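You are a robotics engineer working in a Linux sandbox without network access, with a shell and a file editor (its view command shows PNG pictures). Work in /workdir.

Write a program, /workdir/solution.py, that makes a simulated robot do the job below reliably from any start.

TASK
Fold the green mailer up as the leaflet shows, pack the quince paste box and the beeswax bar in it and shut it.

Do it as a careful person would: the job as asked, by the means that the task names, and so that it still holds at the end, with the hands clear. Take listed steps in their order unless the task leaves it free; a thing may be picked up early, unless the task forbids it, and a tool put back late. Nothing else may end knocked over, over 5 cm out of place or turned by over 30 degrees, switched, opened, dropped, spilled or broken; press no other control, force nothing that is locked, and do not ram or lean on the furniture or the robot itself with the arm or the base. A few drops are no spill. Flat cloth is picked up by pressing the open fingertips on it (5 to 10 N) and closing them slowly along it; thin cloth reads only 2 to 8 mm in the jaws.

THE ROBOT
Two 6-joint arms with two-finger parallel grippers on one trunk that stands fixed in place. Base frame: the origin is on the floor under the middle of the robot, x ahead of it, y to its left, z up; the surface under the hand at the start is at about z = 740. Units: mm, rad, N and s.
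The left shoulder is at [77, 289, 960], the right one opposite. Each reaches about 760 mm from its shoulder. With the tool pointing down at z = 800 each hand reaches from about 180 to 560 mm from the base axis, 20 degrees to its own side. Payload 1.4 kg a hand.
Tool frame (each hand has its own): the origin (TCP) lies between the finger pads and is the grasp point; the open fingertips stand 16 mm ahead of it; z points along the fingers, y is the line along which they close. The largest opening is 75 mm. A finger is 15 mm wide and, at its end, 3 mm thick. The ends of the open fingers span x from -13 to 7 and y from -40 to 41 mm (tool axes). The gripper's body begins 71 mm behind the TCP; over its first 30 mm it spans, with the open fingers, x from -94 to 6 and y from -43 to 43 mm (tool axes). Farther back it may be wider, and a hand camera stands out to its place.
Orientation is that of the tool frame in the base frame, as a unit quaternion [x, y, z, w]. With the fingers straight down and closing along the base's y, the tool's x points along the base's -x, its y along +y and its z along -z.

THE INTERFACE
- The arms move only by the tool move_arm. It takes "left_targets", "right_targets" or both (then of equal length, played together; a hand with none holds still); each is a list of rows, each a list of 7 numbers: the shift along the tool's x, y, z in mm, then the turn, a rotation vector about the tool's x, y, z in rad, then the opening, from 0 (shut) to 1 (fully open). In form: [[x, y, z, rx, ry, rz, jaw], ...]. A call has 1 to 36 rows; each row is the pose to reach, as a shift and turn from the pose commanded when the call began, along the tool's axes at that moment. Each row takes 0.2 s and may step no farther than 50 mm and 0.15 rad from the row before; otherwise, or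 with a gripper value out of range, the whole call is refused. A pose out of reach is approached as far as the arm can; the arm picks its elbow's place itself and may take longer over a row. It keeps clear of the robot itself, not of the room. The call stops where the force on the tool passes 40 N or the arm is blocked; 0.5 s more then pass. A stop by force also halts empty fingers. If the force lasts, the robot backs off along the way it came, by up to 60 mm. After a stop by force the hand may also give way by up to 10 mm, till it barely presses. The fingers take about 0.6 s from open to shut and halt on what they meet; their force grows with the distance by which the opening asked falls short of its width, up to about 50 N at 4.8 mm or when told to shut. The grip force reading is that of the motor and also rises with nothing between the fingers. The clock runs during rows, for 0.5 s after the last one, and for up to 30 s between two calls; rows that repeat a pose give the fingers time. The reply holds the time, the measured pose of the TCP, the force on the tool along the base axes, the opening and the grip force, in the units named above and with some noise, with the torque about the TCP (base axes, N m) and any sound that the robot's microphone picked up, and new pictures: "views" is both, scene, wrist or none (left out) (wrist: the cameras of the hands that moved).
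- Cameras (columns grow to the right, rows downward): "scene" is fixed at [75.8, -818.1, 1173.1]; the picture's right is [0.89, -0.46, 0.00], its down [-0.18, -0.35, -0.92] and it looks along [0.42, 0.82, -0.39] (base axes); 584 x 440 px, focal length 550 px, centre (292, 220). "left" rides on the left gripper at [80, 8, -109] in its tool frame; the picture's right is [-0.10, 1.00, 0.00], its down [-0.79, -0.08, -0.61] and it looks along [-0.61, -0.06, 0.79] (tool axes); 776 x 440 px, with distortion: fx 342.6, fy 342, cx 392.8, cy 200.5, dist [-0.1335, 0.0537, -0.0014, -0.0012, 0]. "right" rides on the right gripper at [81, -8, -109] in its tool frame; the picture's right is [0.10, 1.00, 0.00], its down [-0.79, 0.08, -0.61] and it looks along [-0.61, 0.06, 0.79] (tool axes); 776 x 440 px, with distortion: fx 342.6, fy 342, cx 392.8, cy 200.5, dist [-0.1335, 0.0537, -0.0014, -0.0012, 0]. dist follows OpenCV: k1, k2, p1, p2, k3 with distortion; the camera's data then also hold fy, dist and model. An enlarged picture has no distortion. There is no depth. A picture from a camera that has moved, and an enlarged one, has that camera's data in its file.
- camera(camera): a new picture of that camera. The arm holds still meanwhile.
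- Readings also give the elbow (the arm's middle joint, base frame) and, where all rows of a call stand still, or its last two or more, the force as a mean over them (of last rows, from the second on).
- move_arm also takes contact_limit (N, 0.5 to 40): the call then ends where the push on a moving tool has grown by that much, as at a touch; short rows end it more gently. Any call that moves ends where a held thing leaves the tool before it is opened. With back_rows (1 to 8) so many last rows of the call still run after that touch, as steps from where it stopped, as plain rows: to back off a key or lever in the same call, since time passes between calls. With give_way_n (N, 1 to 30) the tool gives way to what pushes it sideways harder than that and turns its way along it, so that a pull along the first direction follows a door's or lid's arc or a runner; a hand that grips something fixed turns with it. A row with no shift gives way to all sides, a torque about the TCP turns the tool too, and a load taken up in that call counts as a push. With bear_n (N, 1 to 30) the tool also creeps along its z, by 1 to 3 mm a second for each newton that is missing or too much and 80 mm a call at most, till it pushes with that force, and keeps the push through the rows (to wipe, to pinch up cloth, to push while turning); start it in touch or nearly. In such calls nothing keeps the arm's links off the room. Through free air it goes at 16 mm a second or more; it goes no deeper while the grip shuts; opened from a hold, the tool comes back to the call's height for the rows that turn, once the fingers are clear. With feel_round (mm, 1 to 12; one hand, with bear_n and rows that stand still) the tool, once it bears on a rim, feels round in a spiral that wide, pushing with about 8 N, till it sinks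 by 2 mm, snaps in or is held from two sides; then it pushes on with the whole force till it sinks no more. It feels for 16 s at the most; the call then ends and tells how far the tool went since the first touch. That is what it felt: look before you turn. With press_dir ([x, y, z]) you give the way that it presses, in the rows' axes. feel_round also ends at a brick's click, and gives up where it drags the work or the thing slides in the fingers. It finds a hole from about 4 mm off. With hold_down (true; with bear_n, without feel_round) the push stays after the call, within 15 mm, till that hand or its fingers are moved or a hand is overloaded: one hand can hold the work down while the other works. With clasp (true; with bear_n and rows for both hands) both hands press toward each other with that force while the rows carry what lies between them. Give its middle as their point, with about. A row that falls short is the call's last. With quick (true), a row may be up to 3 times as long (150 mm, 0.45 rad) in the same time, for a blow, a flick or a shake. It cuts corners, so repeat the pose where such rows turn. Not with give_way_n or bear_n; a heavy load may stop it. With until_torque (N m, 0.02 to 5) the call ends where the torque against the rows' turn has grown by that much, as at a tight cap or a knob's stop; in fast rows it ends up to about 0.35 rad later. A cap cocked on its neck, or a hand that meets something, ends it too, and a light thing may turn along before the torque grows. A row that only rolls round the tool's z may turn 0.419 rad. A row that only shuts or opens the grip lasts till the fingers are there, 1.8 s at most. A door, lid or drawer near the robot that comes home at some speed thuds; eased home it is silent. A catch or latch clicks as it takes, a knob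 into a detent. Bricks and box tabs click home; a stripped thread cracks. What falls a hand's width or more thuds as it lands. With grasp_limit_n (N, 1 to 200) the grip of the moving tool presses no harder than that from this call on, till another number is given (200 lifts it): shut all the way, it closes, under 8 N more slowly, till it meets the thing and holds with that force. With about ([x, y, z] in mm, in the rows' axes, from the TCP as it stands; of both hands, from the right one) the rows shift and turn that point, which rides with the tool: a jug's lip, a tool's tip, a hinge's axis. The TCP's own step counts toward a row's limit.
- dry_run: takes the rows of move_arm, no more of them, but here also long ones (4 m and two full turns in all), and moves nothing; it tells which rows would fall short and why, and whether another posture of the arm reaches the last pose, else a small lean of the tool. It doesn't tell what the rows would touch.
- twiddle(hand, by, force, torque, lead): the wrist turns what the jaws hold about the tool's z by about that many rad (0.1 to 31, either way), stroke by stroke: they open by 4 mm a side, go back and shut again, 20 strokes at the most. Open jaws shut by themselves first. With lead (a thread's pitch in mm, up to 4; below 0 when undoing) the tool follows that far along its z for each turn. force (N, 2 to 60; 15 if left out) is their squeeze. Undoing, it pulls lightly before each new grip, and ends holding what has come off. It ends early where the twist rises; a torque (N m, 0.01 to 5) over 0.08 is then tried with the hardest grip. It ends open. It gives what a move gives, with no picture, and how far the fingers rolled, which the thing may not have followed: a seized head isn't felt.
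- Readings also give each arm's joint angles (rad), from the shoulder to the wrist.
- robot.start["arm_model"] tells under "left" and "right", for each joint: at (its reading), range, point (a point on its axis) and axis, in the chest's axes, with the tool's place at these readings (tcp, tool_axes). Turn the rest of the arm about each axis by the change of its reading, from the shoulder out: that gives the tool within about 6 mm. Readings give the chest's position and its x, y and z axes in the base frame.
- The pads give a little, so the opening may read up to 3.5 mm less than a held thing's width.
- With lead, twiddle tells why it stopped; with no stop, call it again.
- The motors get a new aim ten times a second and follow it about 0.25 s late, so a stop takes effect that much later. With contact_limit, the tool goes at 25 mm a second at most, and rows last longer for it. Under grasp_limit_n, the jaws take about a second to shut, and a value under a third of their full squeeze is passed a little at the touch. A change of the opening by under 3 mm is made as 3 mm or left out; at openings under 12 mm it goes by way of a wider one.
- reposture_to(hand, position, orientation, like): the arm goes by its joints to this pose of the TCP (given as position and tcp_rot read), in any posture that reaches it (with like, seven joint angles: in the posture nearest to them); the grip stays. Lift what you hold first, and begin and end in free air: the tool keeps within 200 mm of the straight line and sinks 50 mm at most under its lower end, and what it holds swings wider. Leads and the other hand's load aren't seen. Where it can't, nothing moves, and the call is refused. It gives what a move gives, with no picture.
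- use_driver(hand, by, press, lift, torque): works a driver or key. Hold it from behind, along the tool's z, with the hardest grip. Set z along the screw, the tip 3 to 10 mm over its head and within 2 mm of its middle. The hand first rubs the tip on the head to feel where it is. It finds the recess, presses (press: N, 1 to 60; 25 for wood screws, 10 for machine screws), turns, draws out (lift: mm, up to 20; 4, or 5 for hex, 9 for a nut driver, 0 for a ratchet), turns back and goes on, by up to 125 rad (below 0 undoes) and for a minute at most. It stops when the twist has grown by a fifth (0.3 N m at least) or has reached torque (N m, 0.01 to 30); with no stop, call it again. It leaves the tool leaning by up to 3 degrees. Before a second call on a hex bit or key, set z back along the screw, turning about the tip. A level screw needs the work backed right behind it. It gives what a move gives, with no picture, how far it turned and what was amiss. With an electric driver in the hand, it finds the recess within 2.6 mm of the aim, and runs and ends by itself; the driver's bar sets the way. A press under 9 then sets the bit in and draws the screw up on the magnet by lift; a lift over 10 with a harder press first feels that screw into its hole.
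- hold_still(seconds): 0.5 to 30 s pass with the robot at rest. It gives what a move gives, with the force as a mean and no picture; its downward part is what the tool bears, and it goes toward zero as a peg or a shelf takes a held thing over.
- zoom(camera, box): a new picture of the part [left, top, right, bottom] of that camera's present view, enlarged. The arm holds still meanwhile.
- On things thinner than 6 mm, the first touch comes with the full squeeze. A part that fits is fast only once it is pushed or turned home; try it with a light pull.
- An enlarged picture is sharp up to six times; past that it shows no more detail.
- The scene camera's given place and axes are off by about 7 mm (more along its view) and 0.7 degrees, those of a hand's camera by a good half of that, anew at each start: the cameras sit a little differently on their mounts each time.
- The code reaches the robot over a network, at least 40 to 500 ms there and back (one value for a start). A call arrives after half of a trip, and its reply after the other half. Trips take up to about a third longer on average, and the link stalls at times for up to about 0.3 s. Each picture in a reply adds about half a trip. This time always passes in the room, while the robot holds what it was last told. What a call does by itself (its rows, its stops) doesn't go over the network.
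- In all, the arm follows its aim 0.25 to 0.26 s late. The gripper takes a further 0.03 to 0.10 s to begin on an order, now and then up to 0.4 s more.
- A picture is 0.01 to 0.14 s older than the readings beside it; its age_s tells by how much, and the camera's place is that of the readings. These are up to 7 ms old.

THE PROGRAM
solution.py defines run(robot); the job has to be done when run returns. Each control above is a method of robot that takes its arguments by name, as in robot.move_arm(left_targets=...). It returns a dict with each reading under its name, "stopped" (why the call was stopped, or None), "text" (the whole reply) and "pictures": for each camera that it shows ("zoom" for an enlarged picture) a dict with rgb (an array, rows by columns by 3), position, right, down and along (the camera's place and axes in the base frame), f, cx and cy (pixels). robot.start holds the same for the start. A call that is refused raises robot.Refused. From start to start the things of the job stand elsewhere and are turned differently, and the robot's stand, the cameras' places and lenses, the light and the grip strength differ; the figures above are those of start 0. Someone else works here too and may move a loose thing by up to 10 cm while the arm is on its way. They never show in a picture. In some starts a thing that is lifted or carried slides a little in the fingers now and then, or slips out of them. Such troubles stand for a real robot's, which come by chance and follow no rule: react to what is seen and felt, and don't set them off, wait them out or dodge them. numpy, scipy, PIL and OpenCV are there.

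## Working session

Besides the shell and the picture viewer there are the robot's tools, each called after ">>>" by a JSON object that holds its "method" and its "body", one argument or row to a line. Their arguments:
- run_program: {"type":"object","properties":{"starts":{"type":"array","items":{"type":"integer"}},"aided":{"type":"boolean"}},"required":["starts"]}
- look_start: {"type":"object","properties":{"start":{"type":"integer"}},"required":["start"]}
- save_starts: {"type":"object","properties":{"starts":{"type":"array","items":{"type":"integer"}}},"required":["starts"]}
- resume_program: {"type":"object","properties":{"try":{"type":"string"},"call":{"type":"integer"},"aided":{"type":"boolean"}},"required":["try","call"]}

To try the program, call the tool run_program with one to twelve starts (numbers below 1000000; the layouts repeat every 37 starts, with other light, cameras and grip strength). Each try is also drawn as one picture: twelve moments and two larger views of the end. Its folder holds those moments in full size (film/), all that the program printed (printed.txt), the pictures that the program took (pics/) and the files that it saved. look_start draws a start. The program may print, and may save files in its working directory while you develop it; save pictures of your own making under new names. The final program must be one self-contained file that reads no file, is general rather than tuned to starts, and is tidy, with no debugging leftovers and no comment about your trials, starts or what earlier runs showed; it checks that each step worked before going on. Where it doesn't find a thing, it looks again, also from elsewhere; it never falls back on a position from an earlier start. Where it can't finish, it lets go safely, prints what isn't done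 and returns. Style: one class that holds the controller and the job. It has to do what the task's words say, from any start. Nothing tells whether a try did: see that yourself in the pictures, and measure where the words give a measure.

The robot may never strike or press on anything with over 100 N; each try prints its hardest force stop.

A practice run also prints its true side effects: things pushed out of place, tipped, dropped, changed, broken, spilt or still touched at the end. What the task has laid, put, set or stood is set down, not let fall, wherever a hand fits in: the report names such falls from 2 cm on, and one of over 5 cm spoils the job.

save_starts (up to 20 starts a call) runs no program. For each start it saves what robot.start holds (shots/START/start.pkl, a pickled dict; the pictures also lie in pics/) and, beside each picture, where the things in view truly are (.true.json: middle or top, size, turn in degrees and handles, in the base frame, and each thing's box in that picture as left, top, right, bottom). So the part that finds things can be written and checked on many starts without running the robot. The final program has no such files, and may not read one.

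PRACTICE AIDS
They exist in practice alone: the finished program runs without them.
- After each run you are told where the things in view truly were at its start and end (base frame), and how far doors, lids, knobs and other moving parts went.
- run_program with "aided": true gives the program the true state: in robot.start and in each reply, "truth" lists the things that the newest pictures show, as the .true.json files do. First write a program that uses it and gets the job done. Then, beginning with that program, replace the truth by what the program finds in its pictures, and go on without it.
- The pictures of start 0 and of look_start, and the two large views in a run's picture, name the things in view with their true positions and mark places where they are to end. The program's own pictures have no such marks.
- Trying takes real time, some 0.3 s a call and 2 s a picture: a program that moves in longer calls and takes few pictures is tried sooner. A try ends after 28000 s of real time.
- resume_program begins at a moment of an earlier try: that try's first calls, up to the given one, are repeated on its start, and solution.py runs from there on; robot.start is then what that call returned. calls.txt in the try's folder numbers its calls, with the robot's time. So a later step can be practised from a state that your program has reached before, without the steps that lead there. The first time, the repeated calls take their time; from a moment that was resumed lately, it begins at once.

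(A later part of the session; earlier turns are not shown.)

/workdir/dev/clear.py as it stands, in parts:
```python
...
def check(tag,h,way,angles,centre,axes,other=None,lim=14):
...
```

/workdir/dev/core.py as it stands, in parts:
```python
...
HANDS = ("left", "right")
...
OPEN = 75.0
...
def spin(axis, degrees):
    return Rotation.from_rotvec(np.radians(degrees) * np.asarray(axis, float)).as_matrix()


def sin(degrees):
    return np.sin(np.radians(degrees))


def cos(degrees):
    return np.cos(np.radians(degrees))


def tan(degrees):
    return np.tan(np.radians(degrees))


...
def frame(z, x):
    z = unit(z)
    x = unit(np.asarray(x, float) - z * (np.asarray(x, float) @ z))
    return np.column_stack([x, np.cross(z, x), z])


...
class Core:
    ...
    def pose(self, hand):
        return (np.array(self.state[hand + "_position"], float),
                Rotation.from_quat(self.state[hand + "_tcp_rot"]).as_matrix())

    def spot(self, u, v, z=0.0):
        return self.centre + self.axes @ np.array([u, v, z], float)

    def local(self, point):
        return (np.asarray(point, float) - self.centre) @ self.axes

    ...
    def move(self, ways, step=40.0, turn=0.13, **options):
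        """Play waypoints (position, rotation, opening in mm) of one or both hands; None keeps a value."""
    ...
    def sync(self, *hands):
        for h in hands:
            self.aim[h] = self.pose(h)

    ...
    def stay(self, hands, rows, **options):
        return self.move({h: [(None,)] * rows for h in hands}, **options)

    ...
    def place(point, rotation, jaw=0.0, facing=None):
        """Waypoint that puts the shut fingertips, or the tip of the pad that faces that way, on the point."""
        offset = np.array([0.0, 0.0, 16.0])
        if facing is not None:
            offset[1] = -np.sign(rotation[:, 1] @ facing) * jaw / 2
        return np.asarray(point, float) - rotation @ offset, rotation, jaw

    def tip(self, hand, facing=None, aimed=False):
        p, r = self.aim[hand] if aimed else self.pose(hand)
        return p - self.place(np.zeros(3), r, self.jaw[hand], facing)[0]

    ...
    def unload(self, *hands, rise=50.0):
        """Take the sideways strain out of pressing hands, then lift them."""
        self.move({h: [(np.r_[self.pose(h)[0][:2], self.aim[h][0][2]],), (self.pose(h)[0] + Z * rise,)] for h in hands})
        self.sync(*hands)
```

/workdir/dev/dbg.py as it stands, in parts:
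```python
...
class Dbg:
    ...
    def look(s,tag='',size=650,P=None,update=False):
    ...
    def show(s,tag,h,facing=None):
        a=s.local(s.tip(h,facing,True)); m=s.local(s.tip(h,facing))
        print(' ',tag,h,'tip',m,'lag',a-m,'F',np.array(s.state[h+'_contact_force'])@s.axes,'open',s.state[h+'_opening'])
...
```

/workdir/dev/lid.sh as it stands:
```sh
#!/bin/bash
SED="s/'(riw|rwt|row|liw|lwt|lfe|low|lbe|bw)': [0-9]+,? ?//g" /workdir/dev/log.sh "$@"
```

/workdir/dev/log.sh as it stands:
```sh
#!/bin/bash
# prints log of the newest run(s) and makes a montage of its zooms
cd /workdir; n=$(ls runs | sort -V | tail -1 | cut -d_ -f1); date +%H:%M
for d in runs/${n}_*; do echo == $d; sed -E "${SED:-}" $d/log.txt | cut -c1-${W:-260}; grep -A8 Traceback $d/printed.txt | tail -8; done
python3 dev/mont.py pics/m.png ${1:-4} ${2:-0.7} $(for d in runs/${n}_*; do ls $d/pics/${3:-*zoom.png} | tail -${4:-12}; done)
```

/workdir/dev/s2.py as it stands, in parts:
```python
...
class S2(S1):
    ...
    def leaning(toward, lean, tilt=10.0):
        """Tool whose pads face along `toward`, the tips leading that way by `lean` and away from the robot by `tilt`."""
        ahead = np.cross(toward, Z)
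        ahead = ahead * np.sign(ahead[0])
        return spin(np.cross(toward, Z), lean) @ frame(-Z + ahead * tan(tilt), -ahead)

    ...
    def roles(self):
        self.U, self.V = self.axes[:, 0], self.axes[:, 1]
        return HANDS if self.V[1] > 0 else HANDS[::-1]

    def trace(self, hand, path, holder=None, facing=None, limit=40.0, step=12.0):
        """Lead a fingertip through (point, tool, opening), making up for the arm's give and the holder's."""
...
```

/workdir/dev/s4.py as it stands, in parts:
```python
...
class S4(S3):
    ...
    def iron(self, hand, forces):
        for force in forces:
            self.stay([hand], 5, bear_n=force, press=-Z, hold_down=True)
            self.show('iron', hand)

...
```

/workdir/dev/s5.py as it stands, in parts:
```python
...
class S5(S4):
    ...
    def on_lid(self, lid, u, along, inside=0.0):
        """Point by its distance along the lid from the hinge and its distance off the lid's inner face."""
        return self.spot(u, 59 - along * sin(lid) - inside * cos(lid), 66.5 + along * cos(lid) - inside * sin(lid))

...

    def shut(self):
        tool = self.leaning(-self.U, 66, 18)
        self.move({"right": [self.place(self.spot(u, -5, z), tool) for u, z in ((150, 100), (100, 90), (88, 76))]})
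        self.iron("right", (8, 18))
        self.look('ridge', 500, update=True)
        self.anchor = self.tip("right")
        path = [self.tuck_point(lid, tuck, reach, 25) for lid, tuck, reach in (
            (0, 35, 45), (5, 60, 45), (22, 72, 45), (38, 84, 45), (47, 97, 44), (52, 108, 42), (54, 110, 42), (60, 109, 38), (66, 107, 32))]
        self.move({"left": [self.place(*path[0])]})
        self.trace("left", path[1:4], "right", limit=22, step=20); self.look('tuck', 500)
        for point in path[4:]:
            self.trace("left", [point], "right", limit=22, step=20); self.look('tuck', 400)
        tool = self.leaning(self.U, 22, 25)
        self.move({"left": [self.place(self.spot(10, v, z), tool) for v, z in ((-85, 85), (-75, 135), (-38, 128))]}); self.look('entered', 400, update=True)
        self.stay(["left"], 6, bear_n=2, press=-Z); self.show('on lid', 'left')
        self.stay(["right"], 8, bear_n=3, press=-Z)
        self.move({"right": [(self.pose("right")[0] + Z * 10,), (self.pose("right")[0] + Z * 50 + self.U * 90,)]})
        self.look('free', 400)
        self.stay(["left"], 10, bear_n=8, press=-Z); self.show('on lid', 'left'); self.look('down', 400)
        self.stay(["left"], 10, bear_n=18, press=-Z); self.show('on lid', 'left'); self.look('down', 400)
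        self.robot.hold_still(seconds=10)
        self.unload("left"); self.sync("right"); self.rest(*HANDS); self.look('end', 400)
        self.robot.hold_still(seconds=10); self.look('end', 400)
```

>>> {"method": "resume_program", "body": {
  "try": "055_start0",
  "call": 413,
  "aided": true
}}

```text
start 0: the program ran to its end; ended at 617 s after 60 calls; force stops 0; side effects: none; picture: runs/057_start0/film.png
truly, at the start (base frame, mm): green mailer middle [433.0, -103.0, 741.0], turned -14.0 degrees; quince paste box middle [486.0, 309.0, 749.0], turned 53.0 degrees; green mailer inside top [434.0, -99.0, 743.0], turned -14.0 degrees; beeswax bar middle [346.0, -350.0, 749.0], turned -18.0 degrees; green mailer left lid wing middle [371.0, 101.0, 741.0], turned to 0.0 degrees (shut 90.0, open 0.0); green mailer left back ear middle [338.0, 14.0, 741.0], turned to 0.0 degrees (shut 90.0, open 0.0); green mailer left front ear middle [293.0, -161.0, 741.0], turned to -0.0 degrees (shut 90.0, open 0.0); green mailer left outer wall middle [306.0, -71.0, 741.0], turned to -0.0 degrees (shut 90.0, open 0.0); green mailer lid middle [478.0, 73.0, 741.0], turned to -0.0 degrees (shut 90.0, open 0.0); green mailer left wall top middle [272.0, -62.0, 741.0], turned to 0.0 degrees (shut 90.0, open 0.0); green mailer left inner wall middle [237.0, -53.0, 741.0], turned to 0.0 degrees (shut 90.0, open 0.0); green mailer back wall middle [456.0, -14.0, 741.0], turned to -0.0 degrees (shut 90.0, open 0.0); green mailer front wall middle [411.0, -192.0, 741.0], turned to 0.0 degrees (shut 90.0, open 0.0); green mailer tuck flap middle [499.0, 156.0, 741.0], turned to -0.0 degrees (shut 90.0, open 0.0); green mailer right lid wing middle [586.0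, 45.0, 741.0], turned to 0.0 degrees (shut 90.0, open 0.0); green mailer right front ear middle [528.0, -221.0, 741.0], turned to -0.0 degrees (shut 90.0, open 0.0)
truly, at the end (base frame, mm): green mailer middle [498.0, -11.0, 741.0], turned -103.0 degrees; quince paste box middle [507.0, 16.0, 752.0], turned -15.0 degrees; beeswax bar middle [497.0, -49.0, 752.0], turned -13.0 degrees; green mailer right wall top middle [475.0, -104.0, 806.0], turned to 93.3 degrees (shut 90.0, open 0.0); green mailer right front ear middle [444.0, -96.0, 772.0], turned to 89.5 degrees (shut 90.0, open 0.0); green mailer right lid wing middle [489.0, -93.0, 847.0], turned to 103.0 degrees (shut 90.0, open 0.0); green mailer right outer wall middle [475.0, -107.0, 774.0], turned to 89.6 degrees (shut 90.0, open 0.0); green mailer right inner wall middle [476.0, -100.0, 774.0], turned to 86.0 degrees (shut 90.0, open 0.0); green mailer right back ear middle [507.0, -111.0, 773.0], turned to 89.5 degrees (shut 90.0, open 0.0); green mailer left wall top middle [520.0, 81.0, 806.0], turned to 92.4 degrees (shut 90.0, open 0.0); green mailer left lid wing middle [527.0, 65.0, 847.0], turned to 103.0 degrees (shut 90.0, open 0.0); green mailer left outer wall middle [521.0, 84.0, 774.0], turned to 89.6 degrees (shut 90.0, open 0.0); green mailer left inner wall middle [519.0, 78.0, 774.0], turned to 87.0 degrees (shut 90.0, open 0.0); green mailer tuck flap middle [475.0, -6.0, 910.0], turned to 57.8 degrees (shut 90.0, open 0.0); green mailer front wall middle [440.0, 2.0, 774.0], turned to 90.4 degrees (shut 90.0, open 0.0); green mailer lid middle [529.0, -19.0, 857.0], turned to 28.0 degrees (shut 90.0, open 0.0)
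truly, parts that move: green mailer left lid wing turns from 90 (shut) to 0 (open) degrees: 0 at the start, 0 to 103.5 on the way, 103 at the end; green mailer left back ear turns from 90 (shut) to 0 (open) degrees: 0 at the start, 0 to 89.5 on the way, 89.5 at the end; green mailer left front ear turns from 90 (shut) to 0 (open) degrees: -0 at the start, -0 to 89.5 on the way, 89.5 at the end; green mailer left outer wall turns from 90 (shut) to 0 (open) degrees: -0 at the start, -0 to 89.6 on the way, 89.6 at the end; green mailer lid turns from 90 (shut) to 0 (open) degrees: -0 at the start, -1.9 to 63 on the way, 28 at the end; green mailer left wall top turns from 90 (shut) to 0 (open) degrees: 0 at the start, 0 to 92.5 on the way, 92.4 at the end; green mailer left inner wall turns from 90 (shut) to 0 (open) degrees: 0 at the start, 0 to 87 on the way, 87 at the end; green mailer back wall turns from 90 (shut) to 0 (open) degrees: -0 at the start, -0 to 90.9 on the way, 89.6 at the end
```

```bash
cd /workdir && dev/lid.sh 4 0.7 '*zoom.png' 20
```

```text
19:47
== runs/057_start0
# start t None box [445.0, 1.0, 742.0] -89.0 1 {'rlw': 172, 'llw': 104, 'l': -2, 'tf': -1, 'rbe': 90, }
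    at [56, 45, 141] err [0, 0, 2] lag [0, 0, -2] F [-1, 5, 0]
    at [55, 30, 137] err [-1, 0, 3] lag [2, -1, -4] F [0, 4, 1]
  !! 546.2 ['left hand out of reach, approached as far as the arm can: row 15 (row 15: joint 4 at its end (1 is at the shoulder); short by 5.0 mm and 0.052 rad)']
# behind t None box [448.0, 3.0, 741.0] -92.0 0 {'rlw': 172, 'llw': 103, 'l': 21, 'tf': -1, 'rbe': 90, 'rfe': 90, 'fw': 90}
    at [-21, 10, 215] err [0, 2, -2] lag [0, -2, 2] F [0, 3, -2] holder [53, 29, 135] [2, -1, 6]
    at [-18, -1, 210] err [3, 11, 6] lag [-3, -13, -3] F [2, 7, 2] holder [53, 27, 134] [2, -4, 5]
    at [-17, -22, 192] err [4, 1, 6] lag [-7, -16, -9] F [3, 6, 5] holder [53, 26, 133] [4, -4, 4]
# tuck t None box [449.0, 3.0, 741.0] -90.0 0 {'rlw': 172, 'llw': 103, 'l': 26, 'tf': 38, 'rbe': 90, 'rfe': 90, 'fw': 90}
    at [-21, -40, 167] err [-1, -7, 0] lag [-6, -11, -10] F [2, 4, 3] holder [53, 26, 133] [2, -3, 4]
    at [-22, -43, 148] err [-3, -9, -3] lag [-3, -3, -7] F [3, 3, 1] holder [53, 27, 133] [1, -3, 4]
# tuck t None box [450.0, 4.0, 741.0] -91.0 0 {'rlw': 172, 'llw': 103, 'l': 25, 'tf': 84, 'rbe': 90, 'rfe': 90, 'fw': 90}
    at [-23, -36, 139] err [-4, -6, -3] lag [0, 3, -5] F [-2, -3, 4] holder [54, 28, 133] [0, -2, 4]
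    at [-21, -31, 138] err [-2, -3, -4] lag [3, 6, -2] F [-3, -4, 2] holder [54, 29, 134] [1, -3, 3]
# tuck t None box [452.0, 4.0, 741.0] -92.0 0 {'rlw': 172, 'llw': 103, 'l': 24, 'tf': 98, 'rbe': 90, 'rfe': 90, 'fw': 90}
# tuck rest t None box [452.0, 5.0, 741.0] -92.0 0 {'rlw': 172, 'llw': 103, 'l': 23, 'tf': 50, 'rbe': 90, 'rfe': 90, 'fw': 90}
    at [55, 42, 138] err [-1, 0, -1] lag [4, 0, 0] F [-1, -4, 4]
    at [62, 20, 134] err [0, 1, -6] lag [0, -1, 6] F [0, 3, 1]
    at [85, 9, 138] err [0, 2, 1] lag [0, -3, 6] F [0, 3, -2]
    at [136, 4, 141] err [1, -3, 4] lag [-1, 1, 3] F [0, -3, 0]
# wing rest t None box [450.0, 4.0, 741.0] -93.0 0 {'rlw': 104, 'llw': 103, 'l': 4, 'tf': 50, 'rbe': 90, 'rfe': 90, 'fw': 90}
  iron right tip [86.8 -5.7 72.3] lag [ 1.2  0.7 -2.6] F [ 2.4 -2.4  6.8] open 0.0
  iron right tip [83.3 -5.9 70.2] lag [ 4.7  0.9 -6. ] F [ 5.3 -0.3 14.5] open 0.0
# ridge t None box [451.0, 6.0, 741.0] -93.0 0 {'rlw': 103, 'llw': 103, 'l': 4, 'tf': 50, 'rbe': 90, 'rfe': 90, 'fw': 90}
  !! 569.0 ['left hand out of reach, approached as far as the arm can: row 2 (row 2: joint 4 at its end (1 is at the shoulder); short by 12.0 mm and 0.0 rad)']
    at [23, 14, 195] err [0, -2, -8] lag [0, 2, 8] F [2, 2, 0] holder [84, -7, 70] [8, -2, 19]
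    at [27, -25, 176] err [3, 2, 3] lag [-3, 0, 6] F [2, 5, 2] holder [85, -8, 69] [8, 0, 20]
    at [27, -57, 136] err [1, 1, 4] lag [-4, -1, 3] F [2, 4, 1] holder [85, -8, 70] [7, 0, 18]
# tuck t None box [451.0, 6.0, 741.0] -93.0 0 {'rlw': 103, 'llw': 103, 'l': 47, 'tf': 59, 'rbe': 90, 'rfe': 90, 'fw': 90}
    at [25, -63, 109] err [-1, -4, 2] lag [-4, 2, 1] F [2, 1, 2] holder [84, -8, 70] [6, -1, 19]
# tuck t None box [451.0, 6.0, 741.0] -93.0 0 {'rlw': 103, 'llw': 103, 'l': 57, 'tf': 68, 'rbe': 90, 'rfe': 90, 'fw': 90}
    at [25, -61, 89] err [-1, -7, -5] lag [-3, 10, 6] F [-1, -5, 4] holder [84, -8, 69] [6, 0, 18]
# tuck t None box [451.0, 6.0, 741.0] -93.0 0 {'rlw': 103, 'llw': 103, 'l': 63, 'tf': 84, 'rbe': 90, 'rfe': 90, 'fw': 90, }
    at [26, -55, 88] err [0, -1, -1] lag [-4, 12, 8] F [-3, -6, 2] holder [84, -8, 69] [8, -1, 20]
# tuck t None box [451.0, 7.0, 741.0] -93.0 0 {'rlw': 103, 'llw': 103, 'l': 55, 'tf': 101, 'rbe': 90, 'rfe': 90, 'fw': 90, }
    at [26, -52, 86] err [0, 4, 3] lag [-4, 9, 6] F [1, -3, 2] holder [84, -8, 69] [7, -1, 20]
# tuck t None box [451.0, 7.0, 741.0] -93.0 0 {'rlw': 103, 'llw': 103, 'l': 47, 'tf': 109, 'rbe': 90, 'rfe': 90, 'fw': 90, }
    at [27, -53, 80] err [1, 5, 3] lag [-5, 5, 3] F [-1, -2, 3] holder [84, -8, 69] [7, -1, 20]
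# tuck t None box [451.0, 7.0, 741.0] -93.0 0 {'rlw': 103, 'llw': 103, 'l': 45, 'tf': 107, 'rbe': 90, 'rfe': 90, 'fw': 90, }
# entered t None box [451.0, 7.0, 741.0] -93.0 0 {'rlw': 103, 'llw': 103, 'l': 12, 'tf': 86, 'rbe': 90, 'rfe': 90, 'fw': 90, }
  on lid left tip [ 12.  -41.4 117.6] lag [-1.   3.4 -0.4] F [ 1.4 -1.7  3.1] open 0.0
# free t None box [458.0, 0.0, 741.0] -95.0 0 {'rlw': 103, 'llw': 103, 'l': 17, 'tf': 79, 'rbe': 90, 'rfe': 90, 'fw': 90, }
  on lid left tip [ 12.4 -41.7  89.9] lag [-1.4  3.8 -1.9] F [ 0.4 -2.1  2.1] open 0.0
# down t None box [470.0, -3.0, 741.0] -97.0 0 {'rlw': 103, 'llw': 103, 'l': 25, 'tf': 89, 'rbe': 90, 'rfe': 90, 'fw': 90, }
  on lid left tip [ 13.  -41.   32.1] lag [-2.   3.1 -4.4] F [-0.6 -3.4  2.9] open 0.0
# down t None box [498.0, -11.0, 741.0] -103.0 0 {'rlw': 103, 'llw': 103, 'l': 47, 'tf': 89, 'rbe': 90, 'rfe': 90, 'fw': 90, }
# end t None box [498.0, -11.0, 741.0] -103.0 0 {'rlw': 103, 'llw': 103, 'l': 47, 'tf': 58, 'rbe': 90, 'rfe': 90, 'fw': 90, }
# end t None box [498.0, -11.0, 741.0] -103.0 0 {'rlw': 103, 'llw': 103, 'l': 47, 'tf': 58, 'rbe': 90, 'rfe': 90, 'fw': 90, }
```

View /workdir/pics/m.png

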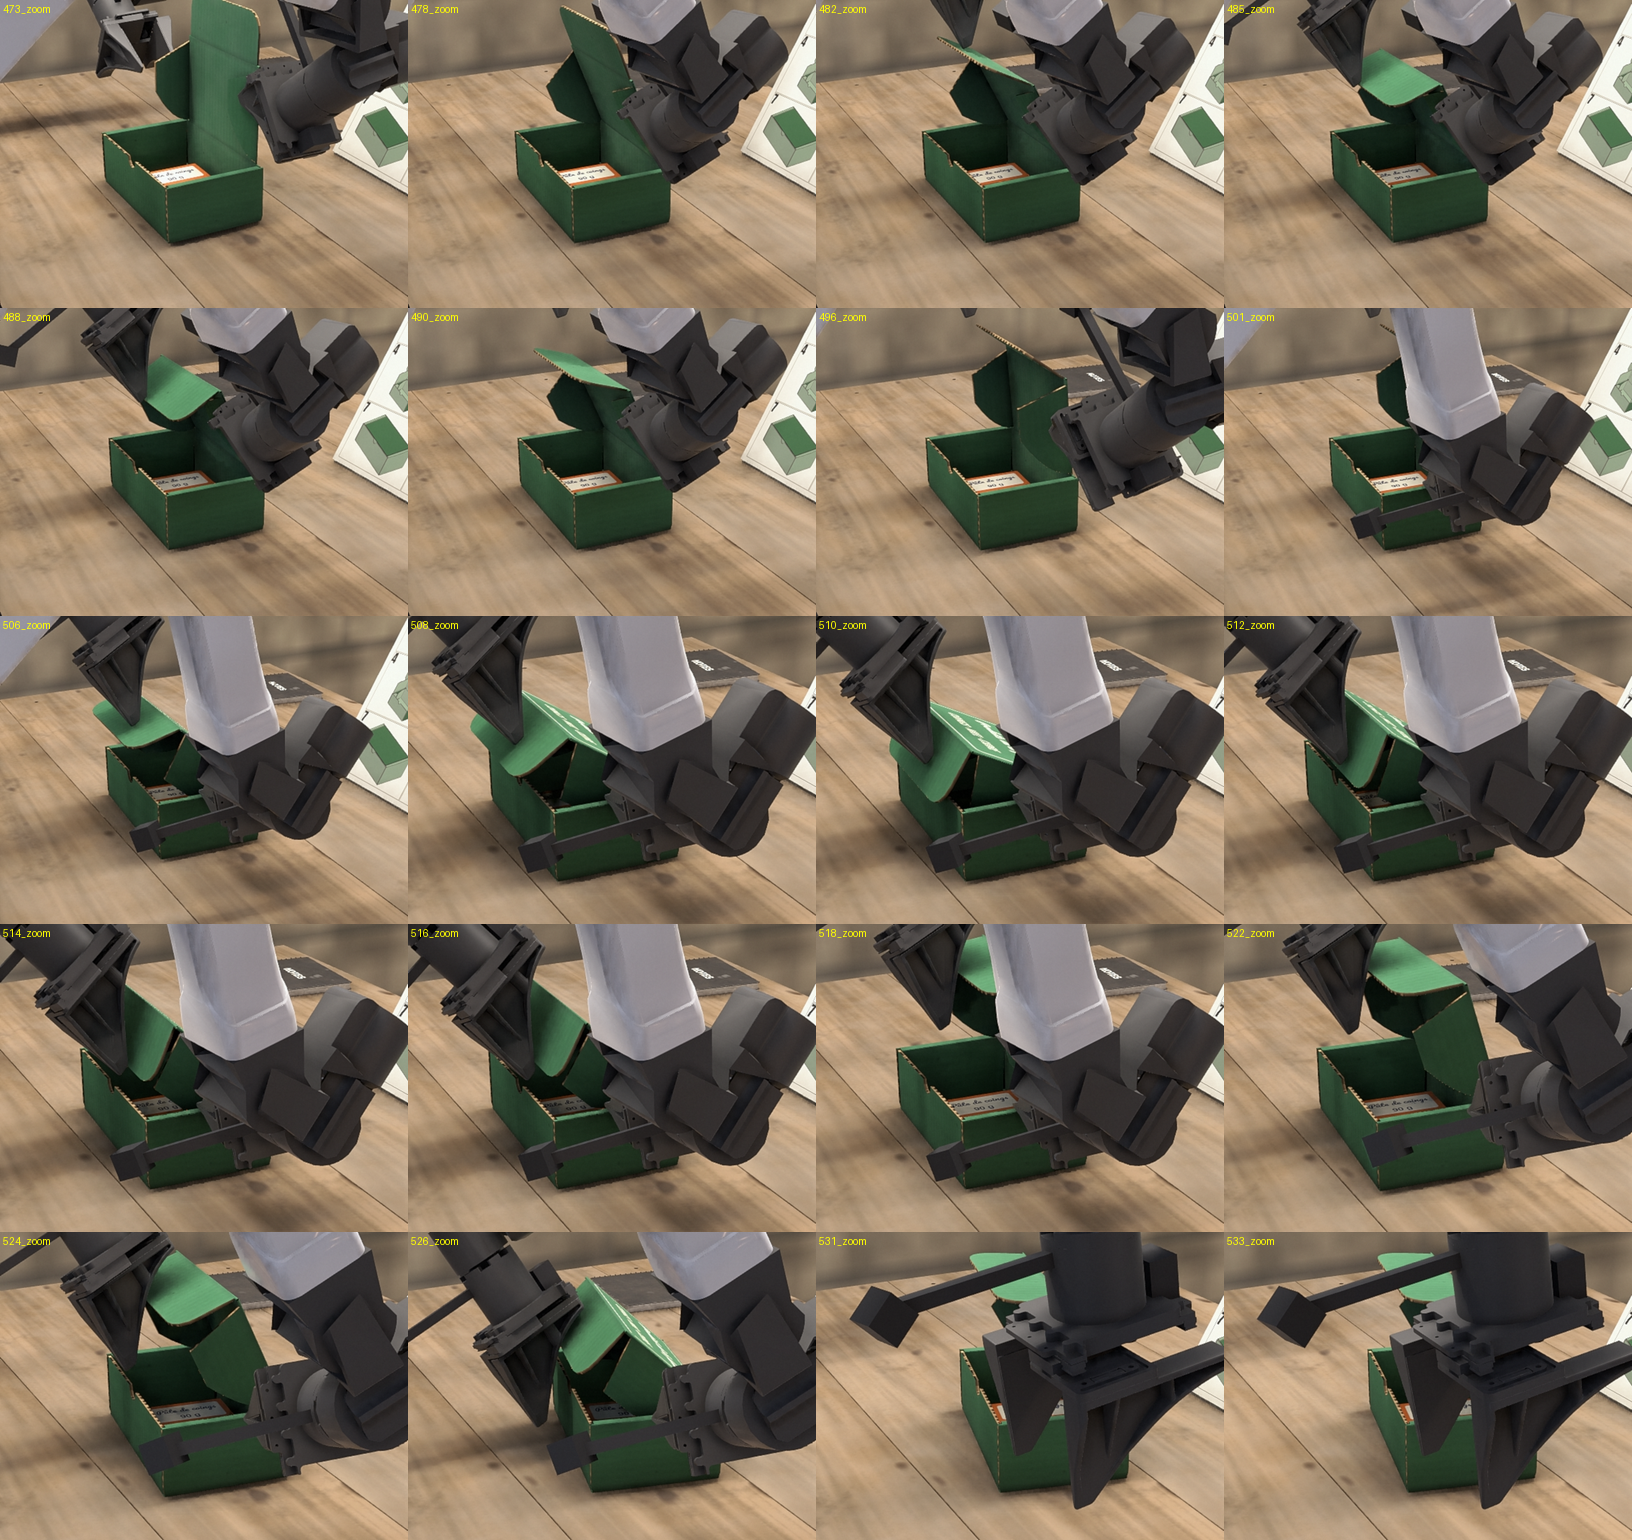

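```bash
cd /workdir && python3 - <<'E'
s=open('dev/s5.py').read()
a=s.index('    def shut')
s=s[:a]+'''    def astride(self, lid, tuck, reach, tilt, jaw):
        """Open fingers over the lid's front edge, the near pad on the tuck flap."""
        tool = spin(self.U, tilt) @ frame(-Z + self.U * tan(25), -self.U)
        return self.on_lid(lid, 10, 114.5 + reach * cos(tuck) + 2 * sin(tuck), reach * sin(tuck) - 2 * cos(tuck)), tool, jaw

    def tuck_path(self):
        return [self.astride(*pose) for pose in (
            (4, 22, 40, 10, 75), (8, 55, 40, 8, 75), (28, 60, 40, 5, 75), (46, 68, 40, 5, 75), (53, 86, 40, 8, 64), (54, 100, 40, 12, 56),
            (54, 111, 40, 16, 49), (54, 111, 40, 16, 49), (60, 111, 40, 22, 49), (66, 110, 39, 27, 49))]

    def shut(self):
        tool = self.leaning(-self.U, 66, 18)
        self.move({"right": [self.place(self.spot(u, -5, z), tool) for u, z in ((150, 100), (100, 90), (91, 76))]})
        self.iron("right", (8, 18))
        self.look('ridge', 500, update=True)
        self.anchor = self.tip("right")
        path = self.tuck_path()
        self.move({"left": [self.place(*path[0], self.V)]})
        self.trace("left", path[1:4], "right", self.V, limit=22, step=20); self.look('tuck', 500)
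        for point in path[4:]:
            self.trace("left", [point], "right", self.V, limit=22, step=20); self.look('tuck', 400)
        rest, tool = self.tip("left", -self.V), self.astride(0, 0, 0, 15, 0)[1]
        self.move({"left": [self.place(rest - Z * 3, path[-1][1], 62, -self.V), self.place(rest - Z * 4, tool, OPEN, -self.V)]}); self.look('entered', 400, update=True)
        self.stay(["right"], 8, bear_n=3, press=-Z)
        self.move({"right": [(self.pose("right")[0] + Z * 12,), (self.pose("right")[0] + Z * 50 + self.U * 90,)]})
        self.look('free', 400)
        self.stay(["left"], 10, bear_n=8, press=-Z); self.show('on lid', 'left', -self.V); self.look('down', 400)
        self.stay(["left"], 10, bear_n=16, press=-Z); self.show('on lid', 'left', -self.V); self.look('down', 400)
        self.robot.hold_still(seconds=10)
        self.unload("left"); self.sync("right"); self.rest(*HANDS); self.look('end', 400)
        self.robot.hold_still(seconds=10); self.look('end', 400)
'''
open('dev/s5.py','w').write(s)
E
cat > dev/d_lid.py <<'E'
from clear import *
from s5 import S5
for cx in (410,445):
  c=np.array([cx,0,740.]); ax=spin(Z,-90)
  j=S5.__new__(S5); j.centre=c; j.axes=ax; j.roles()
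  base={k:90 for k in ('front','back','front ear','back ear','outer','rim','inner')}
  hold=('right',j.place(j.spot(88,-5,68),j.leaning(-j.U,66,18)))
  for p,(l,t) in zip(j.tuck_path(),((4,50),(8,55),(28,60),(46,68),(53,86),(54,100),(54,111),(54,111),(60,111),(66,110))):
    check(f't{l},{t}','left',j.place(*p,j.V),{**base,'lid':l,'wing':103,'tuck':t},c,ax,hold,lim=10)
    print('   rear tip',j.local(p[0]+p[1][:,1]*p[2]*np.sign(p[1][:,1]@j.V)))
E
cd dev && python3 d_lid.py; cd ..; grep -n zoom runs/057_start0/calls.txt | tail -22 | head -10; sed -i 's/    j.crease_tuck()\n//' solution.py; cat > solution.py <<'E'
import sys
sys.path.insert(0,'/workdir/dev')
from dbg import *
from s5 import *
class J(Dbg,S5): pass
def run(robot):
    j=J(robot); j.look('start',update=True,size=500); j.roles(); j.jaw['left']=0
    j.shut()
E
```

```text
t4,50 slack 0.34 low 289 maxx 534 
   rear tip [ 10.  109.1 230.6]
t8,55 slack 0.47 low 271 maxx 513 f2-tuck 1@[10, 5, 199]
   rear tip [ 10.   82.6 210.3]
t28,60 slack 0.63 low 240 maxx 479 f2-tuck 1@[4, -34, 168]
   rear tip [ 10.   40.1 177.5]
t46,68 slack 0.83 low 201 maxx 452 f2-tuck 1@[4, -63, 128]
   rear tip [ 10.   14.  138.1]
t53,86 slack 0.99 low 176 maxx 435 f1-lid 3@[4, 4, 113]; f2-tuck 1@[4, -60, 104]
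   rear tip [ 10.    3.2 115.4]
t54,100 slack 1.09 low 169 maxx 424 f1-lid 1@[4, 2, 107]; f2-tuck 1@[4, -52, 96]
   rear tip [ 10.    1.8 110.4]
t54,111 slack 1.18 low 163 maxx 417 f1-lid 1@[10, 1, 109]; f2-tuck 1@[4, -45, 93]
   rear tip [ 10.    1.2 109.2]
t54,111 slack 1.18 low 163 maxx 417 f1-lid 1@[10, 1, 109]; f2-tuck 1@[4, -45, 93]
   rear tip [ 10.    1.2 109.2]
t60,111 slack 1.10 low 147 maxx 411 f1-lid 1@[10, -3, 103]; f2-tuck 1@[4, -47, 82]
   rear tip [ 10.   -3.  102.9]
t66,110 slack 0.99 low 132 maxx 407 f2-front 8; f1-lid 1@[10, -7, 97]; f2-tuck 1@[4, -49, 72]
   rear tip [10.  -6.7 96.6]
t4,50 slack -0.05 low 289 maxx 567 
   rear tip [ 10.  109.1 230.6]
t8,55 slack 0.29 low 271 maxx 550 f2-tuck 1@[10, 5, 199]
   rear tip [ 10.   82.6 210.3]
t28,60 slack 0.54 low 240 maxx 516 f2-tuck 1@[4, -34, 168]
   rear tip [ 10.   40.1 177.5]
t46,68 slack 0.75 low 201 maxx 489 f2-tuck 1@[4, -63, 128]
   rear tip [ 10.   14.  138.1]
t53,86 slack 0.92 low 176 maxx 473 f1-lid 3@[4, 4, 113]; f2-tuck 1@[4, -60, 104]
   rear tip [ 10.    3.2 115.4]
t54,100 slack 1.03 low 169 maxx 462 f1-lid 1@[4, 2, 107]; f2-tuck 1@[4, -52, 96]
   rear tip [ 10.    1.8 110.4]
t54,111 slack 1.13 low 163 maxx 452 f1-lid 1@[10, 1, 109]; f2-tuck 1@[4, -45, 93]
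   rear tip [ 10.    1.2 109.2]
t54,111 slack 1.13 low 163 maxx 452 f1-lid 1@[10, 1, 109]; f2-tuck 1@[4, -45, 93]
   rear tip [ 10.    1.2 109.2]
t60,111 slack 1.18 low 147 maxx 446 f1-lid 1@[10, -3, 103]; f2-tuck 1@[4, -47, 82]
   rear tip [ 10.   -3.  102.9]
t66,110 slack 1.17 low 132 maxx 442 f2-front 8; f1-lid 1@[10, -7, 97]; f2-tuck 1@[4, -49, 72]
   rear tip [10.  -6.7 96.6]
408:408 534.2 s zoom
413:413 538.6 s zoom
415:415 539.0 s zoom
420:420 546.3 s zoom
424:424 549.7 s zoom
427:427 551.6 s zoom
430:430 553.4 s zoom
432:432 555.2 s zoom
438:438 561.0 s zoom
442:442 567.8 s zoom
```

>>> {"method": "resume_program", "body": {
  "try": "057_start0",
  "call": 438,
  "aided": true
}}

```text
start 0: the program ran to its end; ended at 619 s after 38 calls; force stops 0; side effects: none; picture: runs/058_start0/film.png
truly, at the start (base frame, mm): green mailer middle [433.0, -103.0, 741.0], turned -14.0 degrees; quince paste box middle [486.0, 309.0, 749.0], turned 53.0 degrees; green mailer inside top [434.0, -99.0, 743.0], turned -14.0 degrees; beeswax bar middle [346.0, -350.0, 749.0], turned -18.0 degrees; green mailer left lid wing middle [371.0, 101.0, 741.0], turned to 0.0 degrees (shut 90.0, open 0.0); green mailer left back ear middle [338.0, 14.0, 741.0], turned to 0.0 degrees (shut 90.0, open 0.0); green mailer left front ear middle [293.0, -161.0, 741.0], turned to -0.0 degrees (shut 90.0, open 0.0); green mailer left outer wall middle [306.0, -71.0, 741.0], turned to -0.0 degrees (shut 90.0, open 0.0); green mailer lid middle [478.0, 73.0, 741.0], turned to -0.0 degrees (shut 90.0, open 0.0); green mailer left wall top middle [272.0, -62.0, 741.0], turned to 0.0 degrees (shut 90.0, open 0.0); green mailer left inner wall middle [237.0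, -53.0, 741.0], turned to 0.0 degrees (shut 90.0, open 0.0); green mailer back wall middle [456.0, -14.0, 741.0], turned to -0.0 degrees (shut 90.0, open 0.0); green mailer front wall middle [411.0, -192.0, 741.0], turned to 0.0 degrees (shut 90.0, open 0.0); green mailer tuck flap middle [499.0, 156.0, 741.0], turned to -0.0 degrees (shut 90.0, open 0.0); green mailer right lid wing middle [586.0, 45.0, 741.0], turned to 0.0 degrees (shut 90.0, open 0.0); green mailer right front ear middle [528.0, -221.0, 741.0], turned to -0.0 degrees (shut 90.0, open 0.0)
truly, at the end (base frame, mm): green mailer middle [471.0, -11.0, 741.0], turned -95.0 degrees; quince paste box middle [477.0, 14.0, 752.0], turned -6.0 degrees; green mailer inside top [475.0, -12.0, 743.0], turned -95.0 degrees; beeswax bar middle [477.0, -49.0, 752.0], turned -5.0 degrees; green mailer right wall top middle [463.0, -106.0, 806.0], turned to 93.3 degrees (shut 90.0, open 0.0); green mailer right front ear middle [431.0, -103.0, 772.0], turned to 89.5 degrees (shut 90.0, open 0.0); green mailer right lid wing middle [461.0, -92.0, 820.0], turned to 103.1 degrees (shut 90.0, open 0.0); green mailer right outer wall middle [463.0, -109.0, 774.0], turned to 89.6 degrees (shut 90.0, open 0.0); green mailer right inner wall middle [463.0, -102.0, 774.0], turned to 86.0 degrees (shut 90.0, open 0.0); green mailer left wall top middle [479.0, 84.0, 806.0], turned to 92.0 degrees (shut 90.0, open 0.0); green mailer right back ear middle [495.0, -109.0, 772.0], turned to 89.5 degrees (shut 90.0, open 0.0); green mailer left lid wing middle [475.0, 70.0, 820.0], turned to 103.0 degrees (shut 90.0, open 0.0); green mailer left outer wall middle [479.0, 87.0, 774.0], turned to 89.6 degrees (shut 90.0, open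 0.0); green mailer left inner wall middle [479.0, 80.0, 774.0], turned to 87.4 degrees (shut 90.0, open 0.0); green mailer tuck flap middle [407.0, -6.0, 863.0], turned to 52.3 degrees (shut 90.0, open 0.0); green mailer lid middle [482.0, -12.0, 839.0], turned to 53.9 degrees (shut 90.0, open 0.0)
truly, parts that move: green mailer left lid wing turns from 90 (shut) to 0 (open) degrees: 0 at the start, 0 to 103.5 on the way, 103 at the end; green mailer left back ear turns from 90 (shut) to 0 (open) degrees: 0 at the start, 0 to 89.5 on the way, 89.5 at the end; green mailer left front ear turns from 90 (shut) to 0 (open) degrees: -0 at the start, -0 to 89.5 on the way, 89.5 at the end; green mailer left outer wall turns from 90 (shut) to 0 (open) degrees: -0 at the start, -0 to 89.6 on the way, 89.6 at the end; green mailer lid turns from 90 (shut) to 0 (open) degrees: -0 at the start, -1.9 to 86.6 on the way, 53.9 at the end; green mailer left wall top turns from 90 (shut) to 0 (open) degrees: 0 at the start, 0 to 92.5 on the way, 92 at the end; green mailer left inner wall turns from 90 (shut) to 0 (open) degrees: 0 at the start, 0 to 87.4 on the way, 87.4 at the end; green mailer back wall turns from 90 (shut) to 0 (open) degrees: -0 at the start, -0 to 90.8 on the way, 89.6 at the end
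```

```bash
cd /workdir && dev/lid.sh 4 0.7 '*zoom.png' 16
```

```text
19:51
== runs/058_start0
# start t None box [450.0, 4.0, 741.0] -93.0 0 {'rlw': 104, 'tf': 50, 'rbe': 90, 'rfe': 90, 'l': 4, 'llw': 103, 'fw': 90}
  iron right tip [89.  -5.  73.1] lag [ 2.  -0.  -2.6] F [ 1.7 -2.2  6.7] open 0.0
  iron right tip [85.7 -5.2 71.1] lag [ 5.3  0.2 -6. ] F [ 5.6 -2.1 15.2] open 0.0
# ridge t None box [451.0, 6.0, 741.0] -93.0 0 {'rlw': 103, 'tf': 50, 'rbe': 90, 'rfe': 90, 'l': 4, 'llw': 103, 'fw': 90}
  !! 570.8 ["left hand out of reach, approached as far as the arm can: row 10 (row 10: the arm can't take that pose from this posture; short by 5.0 mm and 0.052 rad)"]
    at [10, 5, 198] err [1, -3, -2] lag [-1, 3, 2] F [1, 2, 1] holder [86, -6, 70] [9, -2, 20]
    at [9, -33, 170] err [1, 2, -1] lag [-2, 1, 3] F [2, 4, 2] holder [86, -7, 70] [8, -2, 20]
    at [10, -60, 134] err [1, 1, 2] lag [-3, 0, 1] F [3, 5, 1] holder [86, -7, 70] [9, -1, 19]
# tuck t None box [451.0, 7.0, 741.0] -93.0 0 {'rlw': 103, 'tf': 64, 'rbe': 90, 'rfe': 90, 'l': 48, 'llw': 103, 'fw': 90}
    at [7, -67, 107] err [-1, -6, 1] lag [-2, 7, 0] F [3, 3, 1] holder [86, -7, 70] [7, -1, 19]
# tuck t None box [451.0, 7.0, 741.0] -93.0 0 {'rlw': 103, 'tf': 69, 'rbe': 90, 'rfe': 90, 'l': 59, 'llw': 103, 'fw': 90}
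    at [7, -61, 97] err [-1, -8, -2] lag [-1, 15, 2] F [2, 1, 2] holder [86, -6, 70] [8, -2, 19]
# tuck t None box [451.0, 7.0, 741.0] -93.0 0 {'rlw': 103, 'tf': 85, 'rbe': 90, 'rfe': 90, 'l': 61, 'llw': 103, 'fw': 90}
    at [7, -53, 94] err [-1, -7, -2] lag [0, 24, 4] F [0, -3, 4] holder [86, -6, 70] [7, -1, 20]
# tuck t None box [451.0, 7.0, 741.0] -93.0 0 {'rlw': 103, 'tf': 98, 'rbe': 90, 'rfe': 90, 'l': 62, 'llw': 103, 'fw': 90}
    at [6, -51, 95] err [-2, -5, -1] lag [2, 27, 5] F [-1, -8, 2] holder [86, -6, 70] [5, 0, 19]
# tuck t None box [452.0, 7.0, 741.0] -94.0 0 {'rlw': 103, 'tf': 98, 'rbe': 90, 'rfe': 90, 'l': 62, 'llw': 103, 'fw': 90}
    at [7, -55, 82] err [-2, -6, -3] lag [3, 28, 7] F [0, -4, 8] holder [86, -6, 70] [7, -2, 20]
# tuck t None box [452.0, 7.0, 741.0] -94.0 0 {'rlw': 103, 'tf': 93, 'rbe': 90, 'rfe': 90, 'l': 69, 'llw': 103, 'fw': 91}
    at [7, -58, 71] err [-1, -7, -3] lag [4, 29, 8] F [-1, -7, 9] holder [86, -6, 70] [6, 0, 20]
# tuck t None box [452.0, 7.0, 741.0] -94.0 0 {'rlw': 103, 'tf': 88, 'rbe': 90, 'rfe': 90, 'l': 75, 'llw': 103, 'fw': 91, }
# entered t None box [452.0, 8.0, 741.0] -94.0 0 {'rlw': 103, 'tf': 66, 'rbe': 90, 'rfe': 90, 'l': 73, 'llw': 103, 'fw': 91, }
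# free t None box [453.0, 1.0, 741.0] -95.0 0 {'rlw': 103, 'tf': 63, 'rbe': 90, 'rfe': 90, 'l': 73, 'llw': 103, 'fw': 91, }
  on lid left tip [ 12.3 -12.1  68.4] lag [-2.5 -0.6 -2.5] F [-1.3 -2.7  6.8] open 74.5
# down t None box [453.0, 1.0, 741.0] -95.0 0 {'rlw': 103, 'tf': 48, 'rbe': 90, 'rfe': 90, 'l': 87, 'llw': 103, 'fw': 91, }
  on lid left tip [18.2 -1.8 65.7] lag [ -8.4 -10.8  -6.5] F [-3.2 -6.2 18.1] open 74.5
# down t None box [463.0, -5.0, 741.0] -95.0 0 {'rlw': 103, 'tf': 52, 'rbe': 90, 'rfe': 90, 'l': 86, 'llw': 103, 'fw': 91, }
# end t None box [471.0, -11.0, 741.0] -95.0 0 {'rlw': 103, 'tf': 52, 'rbe': 90, 'rfe': 90, 'l': 86, 'llw': 103, 'fw': 91, }
# end t None box [471.0, -11.0, 741.0] -95.0 0 {'rlw': 103, 'tf': 52, 'rbe': 90, 'rfe': 90, 'l': 86, 'llw': 103, 'fw': 91, }
```

```bash
cd /workdir && python3 - <<'E'
s=open('dev/s5.py').read()
s=s.replace('''(4, 22, 40, 10, 75), (8, 55, 40, 8, 75), (28, 60, 40, 5, 75), (46, 68, 40, 5, 75), (53, 86, 40, 8, 64), (54, 100, 40, 12, 56),
            (54, 111, 40, 16, 49), (54, 111, 40, 16, 49), (60, 111, 40, 22, 49), (66, 110, 39, 27, 49))]''','''(4, 30, 40, 14, 75), (8, 55, 40, 10, 75), (26, 60, 40, 5, 75), (40, 70, 40, 3, 75), (44, 88, 40, 3, 68), (45, 102, 40, 6, 60),
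            (45, 111, 40, 9, 54), (45, 111, 40, 9, 54), (52, 111, 40, 16, 54), (58, 111, 40, 22, 54), (64, 110, 40, 27, 54))]''')
s=s.replace('''self.trace("left", [point], "right", self.V, limit=22, step=20)''','''self.trace("left", [point], "right", self.V, limit=32, step=20)''')
open('dev/s5.py','w').write(s)
E
```

```text
(no output)
```

>>> {"method": "resume_program", "body": {
  "try": "057_start0",
  "call": 438,
  "aided": true
}}

```text
start 0: the program ran to its end; ended at 620 s after 40 calls; force stops 0; side effects: none; picture: runs/059_start0/film.png
truly, at the start (base frame, mm): green mailer middle [433.0, -103.0, 741.0], turned -14.0 degrees; quince paste box middle [486.0, 309.0, 749.0], turned 53.0 degrees; green mailer inside top [434.0, -99.0, 743.0], turned -14.0 degrees; beeswax bar middle [346.0, -350.0, 749.0], turned -18.0 degrees; green mailer left lid wing middle [371.0, 101.0, 741.0], turned to 0.0 degrees (shut 90.0, open 0.0); green mailer left back ear middle [338.0, 14.0, 741.0], turned to 0.0 degrees (shut 90.0, open 0.0); green mailer left front ear middle [293.0, -161.0, 741.0], turned to -0.0 degrees (shut 90.0, open 0.0); green mailer left outer wall middle [306.0, -71.0, 741.0], turned to -0.0 degrees (shut 90.0, open 0.0); green mailer lid middle [478.0, 73.0, 741.0], turned to -0.0 degrees (shut 90.0, open 0.0); green mailer left wall top middle [272.0, -62.0, 741.0], turned to 0.0 degrees (shut 90.0, open 0.0); green mailer left inner wall middle [237.0, -53.0, 741.0], turned to 0.0 degrees (shut 90.0, open 0.0); green mailer back wall middle [456.0, -14.0, 741.0], turned to -0.0 degrees (shut 90.0, open 0.0); green mailer front wall middle [411.0, -192.0, 741.0], turned to 0.0 degrees (shut 90.0, open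 0.0); green mailer tuck flap middle [499.0, 156.0, 741.0], turned to -0.0 degrees (shut 90.0, open 0.0); green mailer right lid wing middle [586.0, 45.0, 741.0], turned to 0.0 degrees (shut 90.0, open 0.0); green mailer right front ear middle [528.0, -221.0, 741.0], turned to -0.0 degrees (shut 90.0, open 0.0)
truly, at the end (base frame, mm): green mailer middle [458.0, 3.0, 741.0], turned -93.0 degrees; quince paste box middle [463.0, 31.0, 752.0], turned -5.0 degrees; green mailer inside top [462.0, 3.0, 743.0], turned -93.0 degrees; beeswax bar middle [464.0, -33.0, 752.0], turned -3.0 degrees; green mailer right wall top middle [453.0, -92.0, 806.0], turned to 93.2 degrees (shut 90.0, open 0.0); green mailer left wall top middle [464.0, 98.0, 806.0], turned to 91.9 degrees (shut 90.0, open 0.0); green mailer right outer wall middle [452.0, -95.0, 774.0], turned to 89.6 degrees (shut 90.0, open 0.0); green mailer right lid wing middle [450.0, -78.0, 810.0], turned to 103.1 degrees (shut 90.0, open 0.0); green mailer left lid wing middle [459.0, 85.0, 810.0], turned to 103.1 degrees (shut 90.0, open 0.0); green mailer right inner wall middle [453.0, -88.0, 774.0], turned to 86.2 degrees (shut 90.0, open 0.0); green mailer left outer wall middle [464.0, 102.0, 774.0], turned to 89.6 degrees (shut 90.0, open 0.0); green mailer left inner wall middle [464.0, 95.0, 774.0], turned to 87.5 degrees (shut 90.0, open 0.0); green mailer tuck flap middle [407.0, 6.0, 826.0], turned to 103.4 degrees (shut 90.0, open 0.0); green mailer front wall middle [399.0, 7.0, 774.0], turned to 89.1 degrees (shut 90.0, open 0.0); green mailer lid middle [465.0, 3.0, 831.0], turned to 64.8 degrees (shut 90.0, open 0.0); green mailer back wall middle [517.0, 0.0, 774.0], turned to 90.2 degrees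 (shut 90.0, open 0.0)
truly, parts that move: green mailer left lid wing turns from 90 (shut) to 0 (open) degrees: 0 at the start, 0 to 103.3 on the way, 103.1 at the end; green mailer left back ear turns from 90 (shut) to 0 (open) degrees: 0 at the start, 0 to 89.5 on the way, 89.5 at the end; green mailer left front ear turns from 90 (shut) to 0 (open) degrees: -0 at the start, -0 to 89.5 on the way, 89.5 at the end; green mailer left outer wall turns from 90 (shut) to 0 (open) degrees: -0 at the start, -0 to 89.6 on the way, 89.6 at the end; green mailer lid turns from 90 (shut) to 0 (open) degrees: -0 at the start, -0 to 70.5 on the way, 64.8 at the end; green mailer left wall top turns from 90 (shut) to 0 (open) degrees: 0 at the start, 0 to 92.4 on the way, 91.9 at the end; green mailer left inner wall turns from 90 (shut) to 0 (open) degrees: 0 at the start, 0 to 87.5 on the way, 87.5 at the end; green mailer back wall turns from 90 (shut) to 0 (open) degrees: -0 at the start, -0 to 90.8 on the way, 90.2 at the end
```

```bash
cd /workdir && dev/lid.sh 4 0.7 '*zoom.png' 16
```

```text
19:53
== runs/059_start0
# start t None box [450.0, 4.0, 741.0] -93.0 0 {'rlw': 104, 'tf': 50, 'l': 4, 'llw': 103, 'fw': 90, }
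  iron right tip [89.  -5.  73.1] lag [ 2.  -0.  -2.6] F [ 1.7 -2.2  6.7] open 0.0
  iron right tip [85.7 -5.2 71.2] lag [ 5.3  0.2 -6. ] F [ 5.8 -2.  15.2] open 0.0
# ridge t None box [451.0, 6.0, 741.0] -93.0 0 {'rlw': 103, 'tf': 50, 'l': 4, 'llw': 103, 'fw': 90, }
    at [8, 8, 197] err [-1, -1, -3] lag [1, -3, 3] F [3, 7, 3] holder [86, -6, 70] [8, -2, 19]
    at [8, -32, 173] err [0, 0, -1] lag [1, -3, 5] F [4, 7, 2] holder [86, -6, 70] [7, 0, 17]
    at [8, -54, 144] err [0, -1, 2] lag [1, -2, 3] F [2, 4, 2] holder [86, -6, 70] [9, -1, 19]
# tuck t None box [451.0, 7.0, 741.0] -93.0 0 {'rlw': 103, 'tf': 59, 'l': 45, 'llw': 103, 'fw': 90, }
    at [8, -58, 127] err [-1, -6, 4] lag [2, 4, 0] F [0, 1, 3] holder [86, -6, 70] [7, -1, 19]
# tuck t None box [451.0, 7.0, 741.0] -93.0 0 {'rlw': 103, 'tf': 68, 'l': 51, 'llw': 103, 'fw': 90, }
    at [7, -55, 114] err [-2, -10, -1] lag [4, 14, 1] F [-1, 0, 3] holder [86, -6, 70] [7, -1, 19]
# tuck t None box [451.0, 7.0, 741.0] -93.0 0 {'rlw': 103, 'tf': 83, 'l': 55, 'llw': 103, 'fw': 90, }
    at [7, -47, 111] err [-2, -7, -1] lag [6, 23, 2] F [-3, -5, 5] holder [86, -6, 70] [7, -2, 20]
# tuck t None box [451.0, 7.0, 741.0] -93.0 0 {'rlw': 103, 'tf': 98, 'l': 54, 'llw': 103, 'fw': 90, }
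    at [8, -40, 111] err [0, 1, -1] lag [7, 25, 3] F [-4, -9, 2] holder [86, -6, 70] [8, -2, 20]
# tuck t None box [451.0, 7.0, 741.0] -93.0 0 {'rlw': 103, 'tf': 112, 'l': 52, 'llw': 103, 'fw': 90, }
    at [10, -42, 96] err [2, 3, -3] lag [6, 24, 7] F [2, 0, 2] holder [86, -6, 70] [7, -1, 19]
# tuck t None box [451.0, 7.0, 741.0] -93.0 0 {'rlw': 103, 'tf': 115, 'l': 58, 'llw': 103, 'fw': 90, }
    at [11, -43, 87] err [2, 5, -1] lag [4, 22, 9] F [2, -1, 2] holder [86, -6, 70] [7, -1, 20]
# tuck t None box [451.0, 7.0, 741.0] -93.0 0 {'rlw': 103, 'tf': 115, 'l': 63, 'llw': 103, 'fw': 90, }
    at [11, -44, 77] err [3, 6, 0] lag [1, 18, 10] F [2, -1, 1] holder [86, -6, 70] [7, -1, 20]
# tuck t None box [451.0, 8.0, 741.0] -93.0 0 {'rlw': 103, 'tf': 115, 'l': 67, 'llw': 103, 'fw': 90, }
# entered t None box [452.0, 8.0, 741.0] -93.0 0 {'rlw': 103, 'tf': 101, 'l': 53, 'llw': 103, 'fw': 90, }
# free t None box [451.0, 6.0, 741.0] -93.0 0 {'rlw': 103, 'tf': 101, 'l': 53, 'llw': 103, 'fw': 90, }
  on lid left tip [17.6 14.3 94.5] lag [-4.2 -9.5 -3.7] F [-2.5 -3.   7.6] open 75.1
# down t None box [452.0, 6.0, 741.0] -93.0 0 {'rlw': 103, 'tf': 105, 'l': 55, 'llw': 103, 'fw': 90, }
  on lid left tip [21.2 20.6 76. ] lag [ -7.8 -15.8  -6.9] F [-2.7 -3.1 13.3] open 74.7
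# down t None box [452.0, 6.0, 741.0] -93.0 0 {'rlw': 103, 'tf': 114, 'l': 70, 'llw': 103, 'fw': 90, }
# end t None box [458.0, 3.0, 741.0] -93.0 0 {'rlw': 103, 'tf': 103, 'l': 70, 'llw': 103, 'fw': 89, }
# end t None box [458.0, 3.0, 741.0] -93.0 0 {'rlw': 103, 'tf': 103, 'l': 70, 'llw': 103, 'fw': 89, }
```

```bash
cd /workdir && python3 - <<'E'
s=open('dev/s5.py').read()
s=s.replace('''(45, 111, 40, 9, 54), (45, 111, 40, 9, 54), (52, 111, 40, 16, 54), (58, 111, 40, 22, 54), (64, 110, 40, 27, 54))]''','''(45, 109, 40, 9, 54), (45, 109, 40, 9, 54), (52, 106, 40, 13, 54), (59, 104, 40, 16, 54))]''')
a=s.index('        rest, tool = self.tip("left", -self.V)'); b=s.index('        self.stay(["right"], 8, bear_n=3')
s=s[:a]+'''        for lid, along, tilt, jaw in ((66, 70, 12, 54), (70, 82, 6, 56), (71, 92, 4, 56)):
            self.trace("left", [(self.on_lid(lid, 10, along, -4), self.astride(0, 0, 0, tilt, 0)[1], jaw)], "right", -self.V, limit=10); self.look('entered', 400)
'''+s[b:]
open('dev/s5.py','w').write(s)
E
```

```text
(no output)
```

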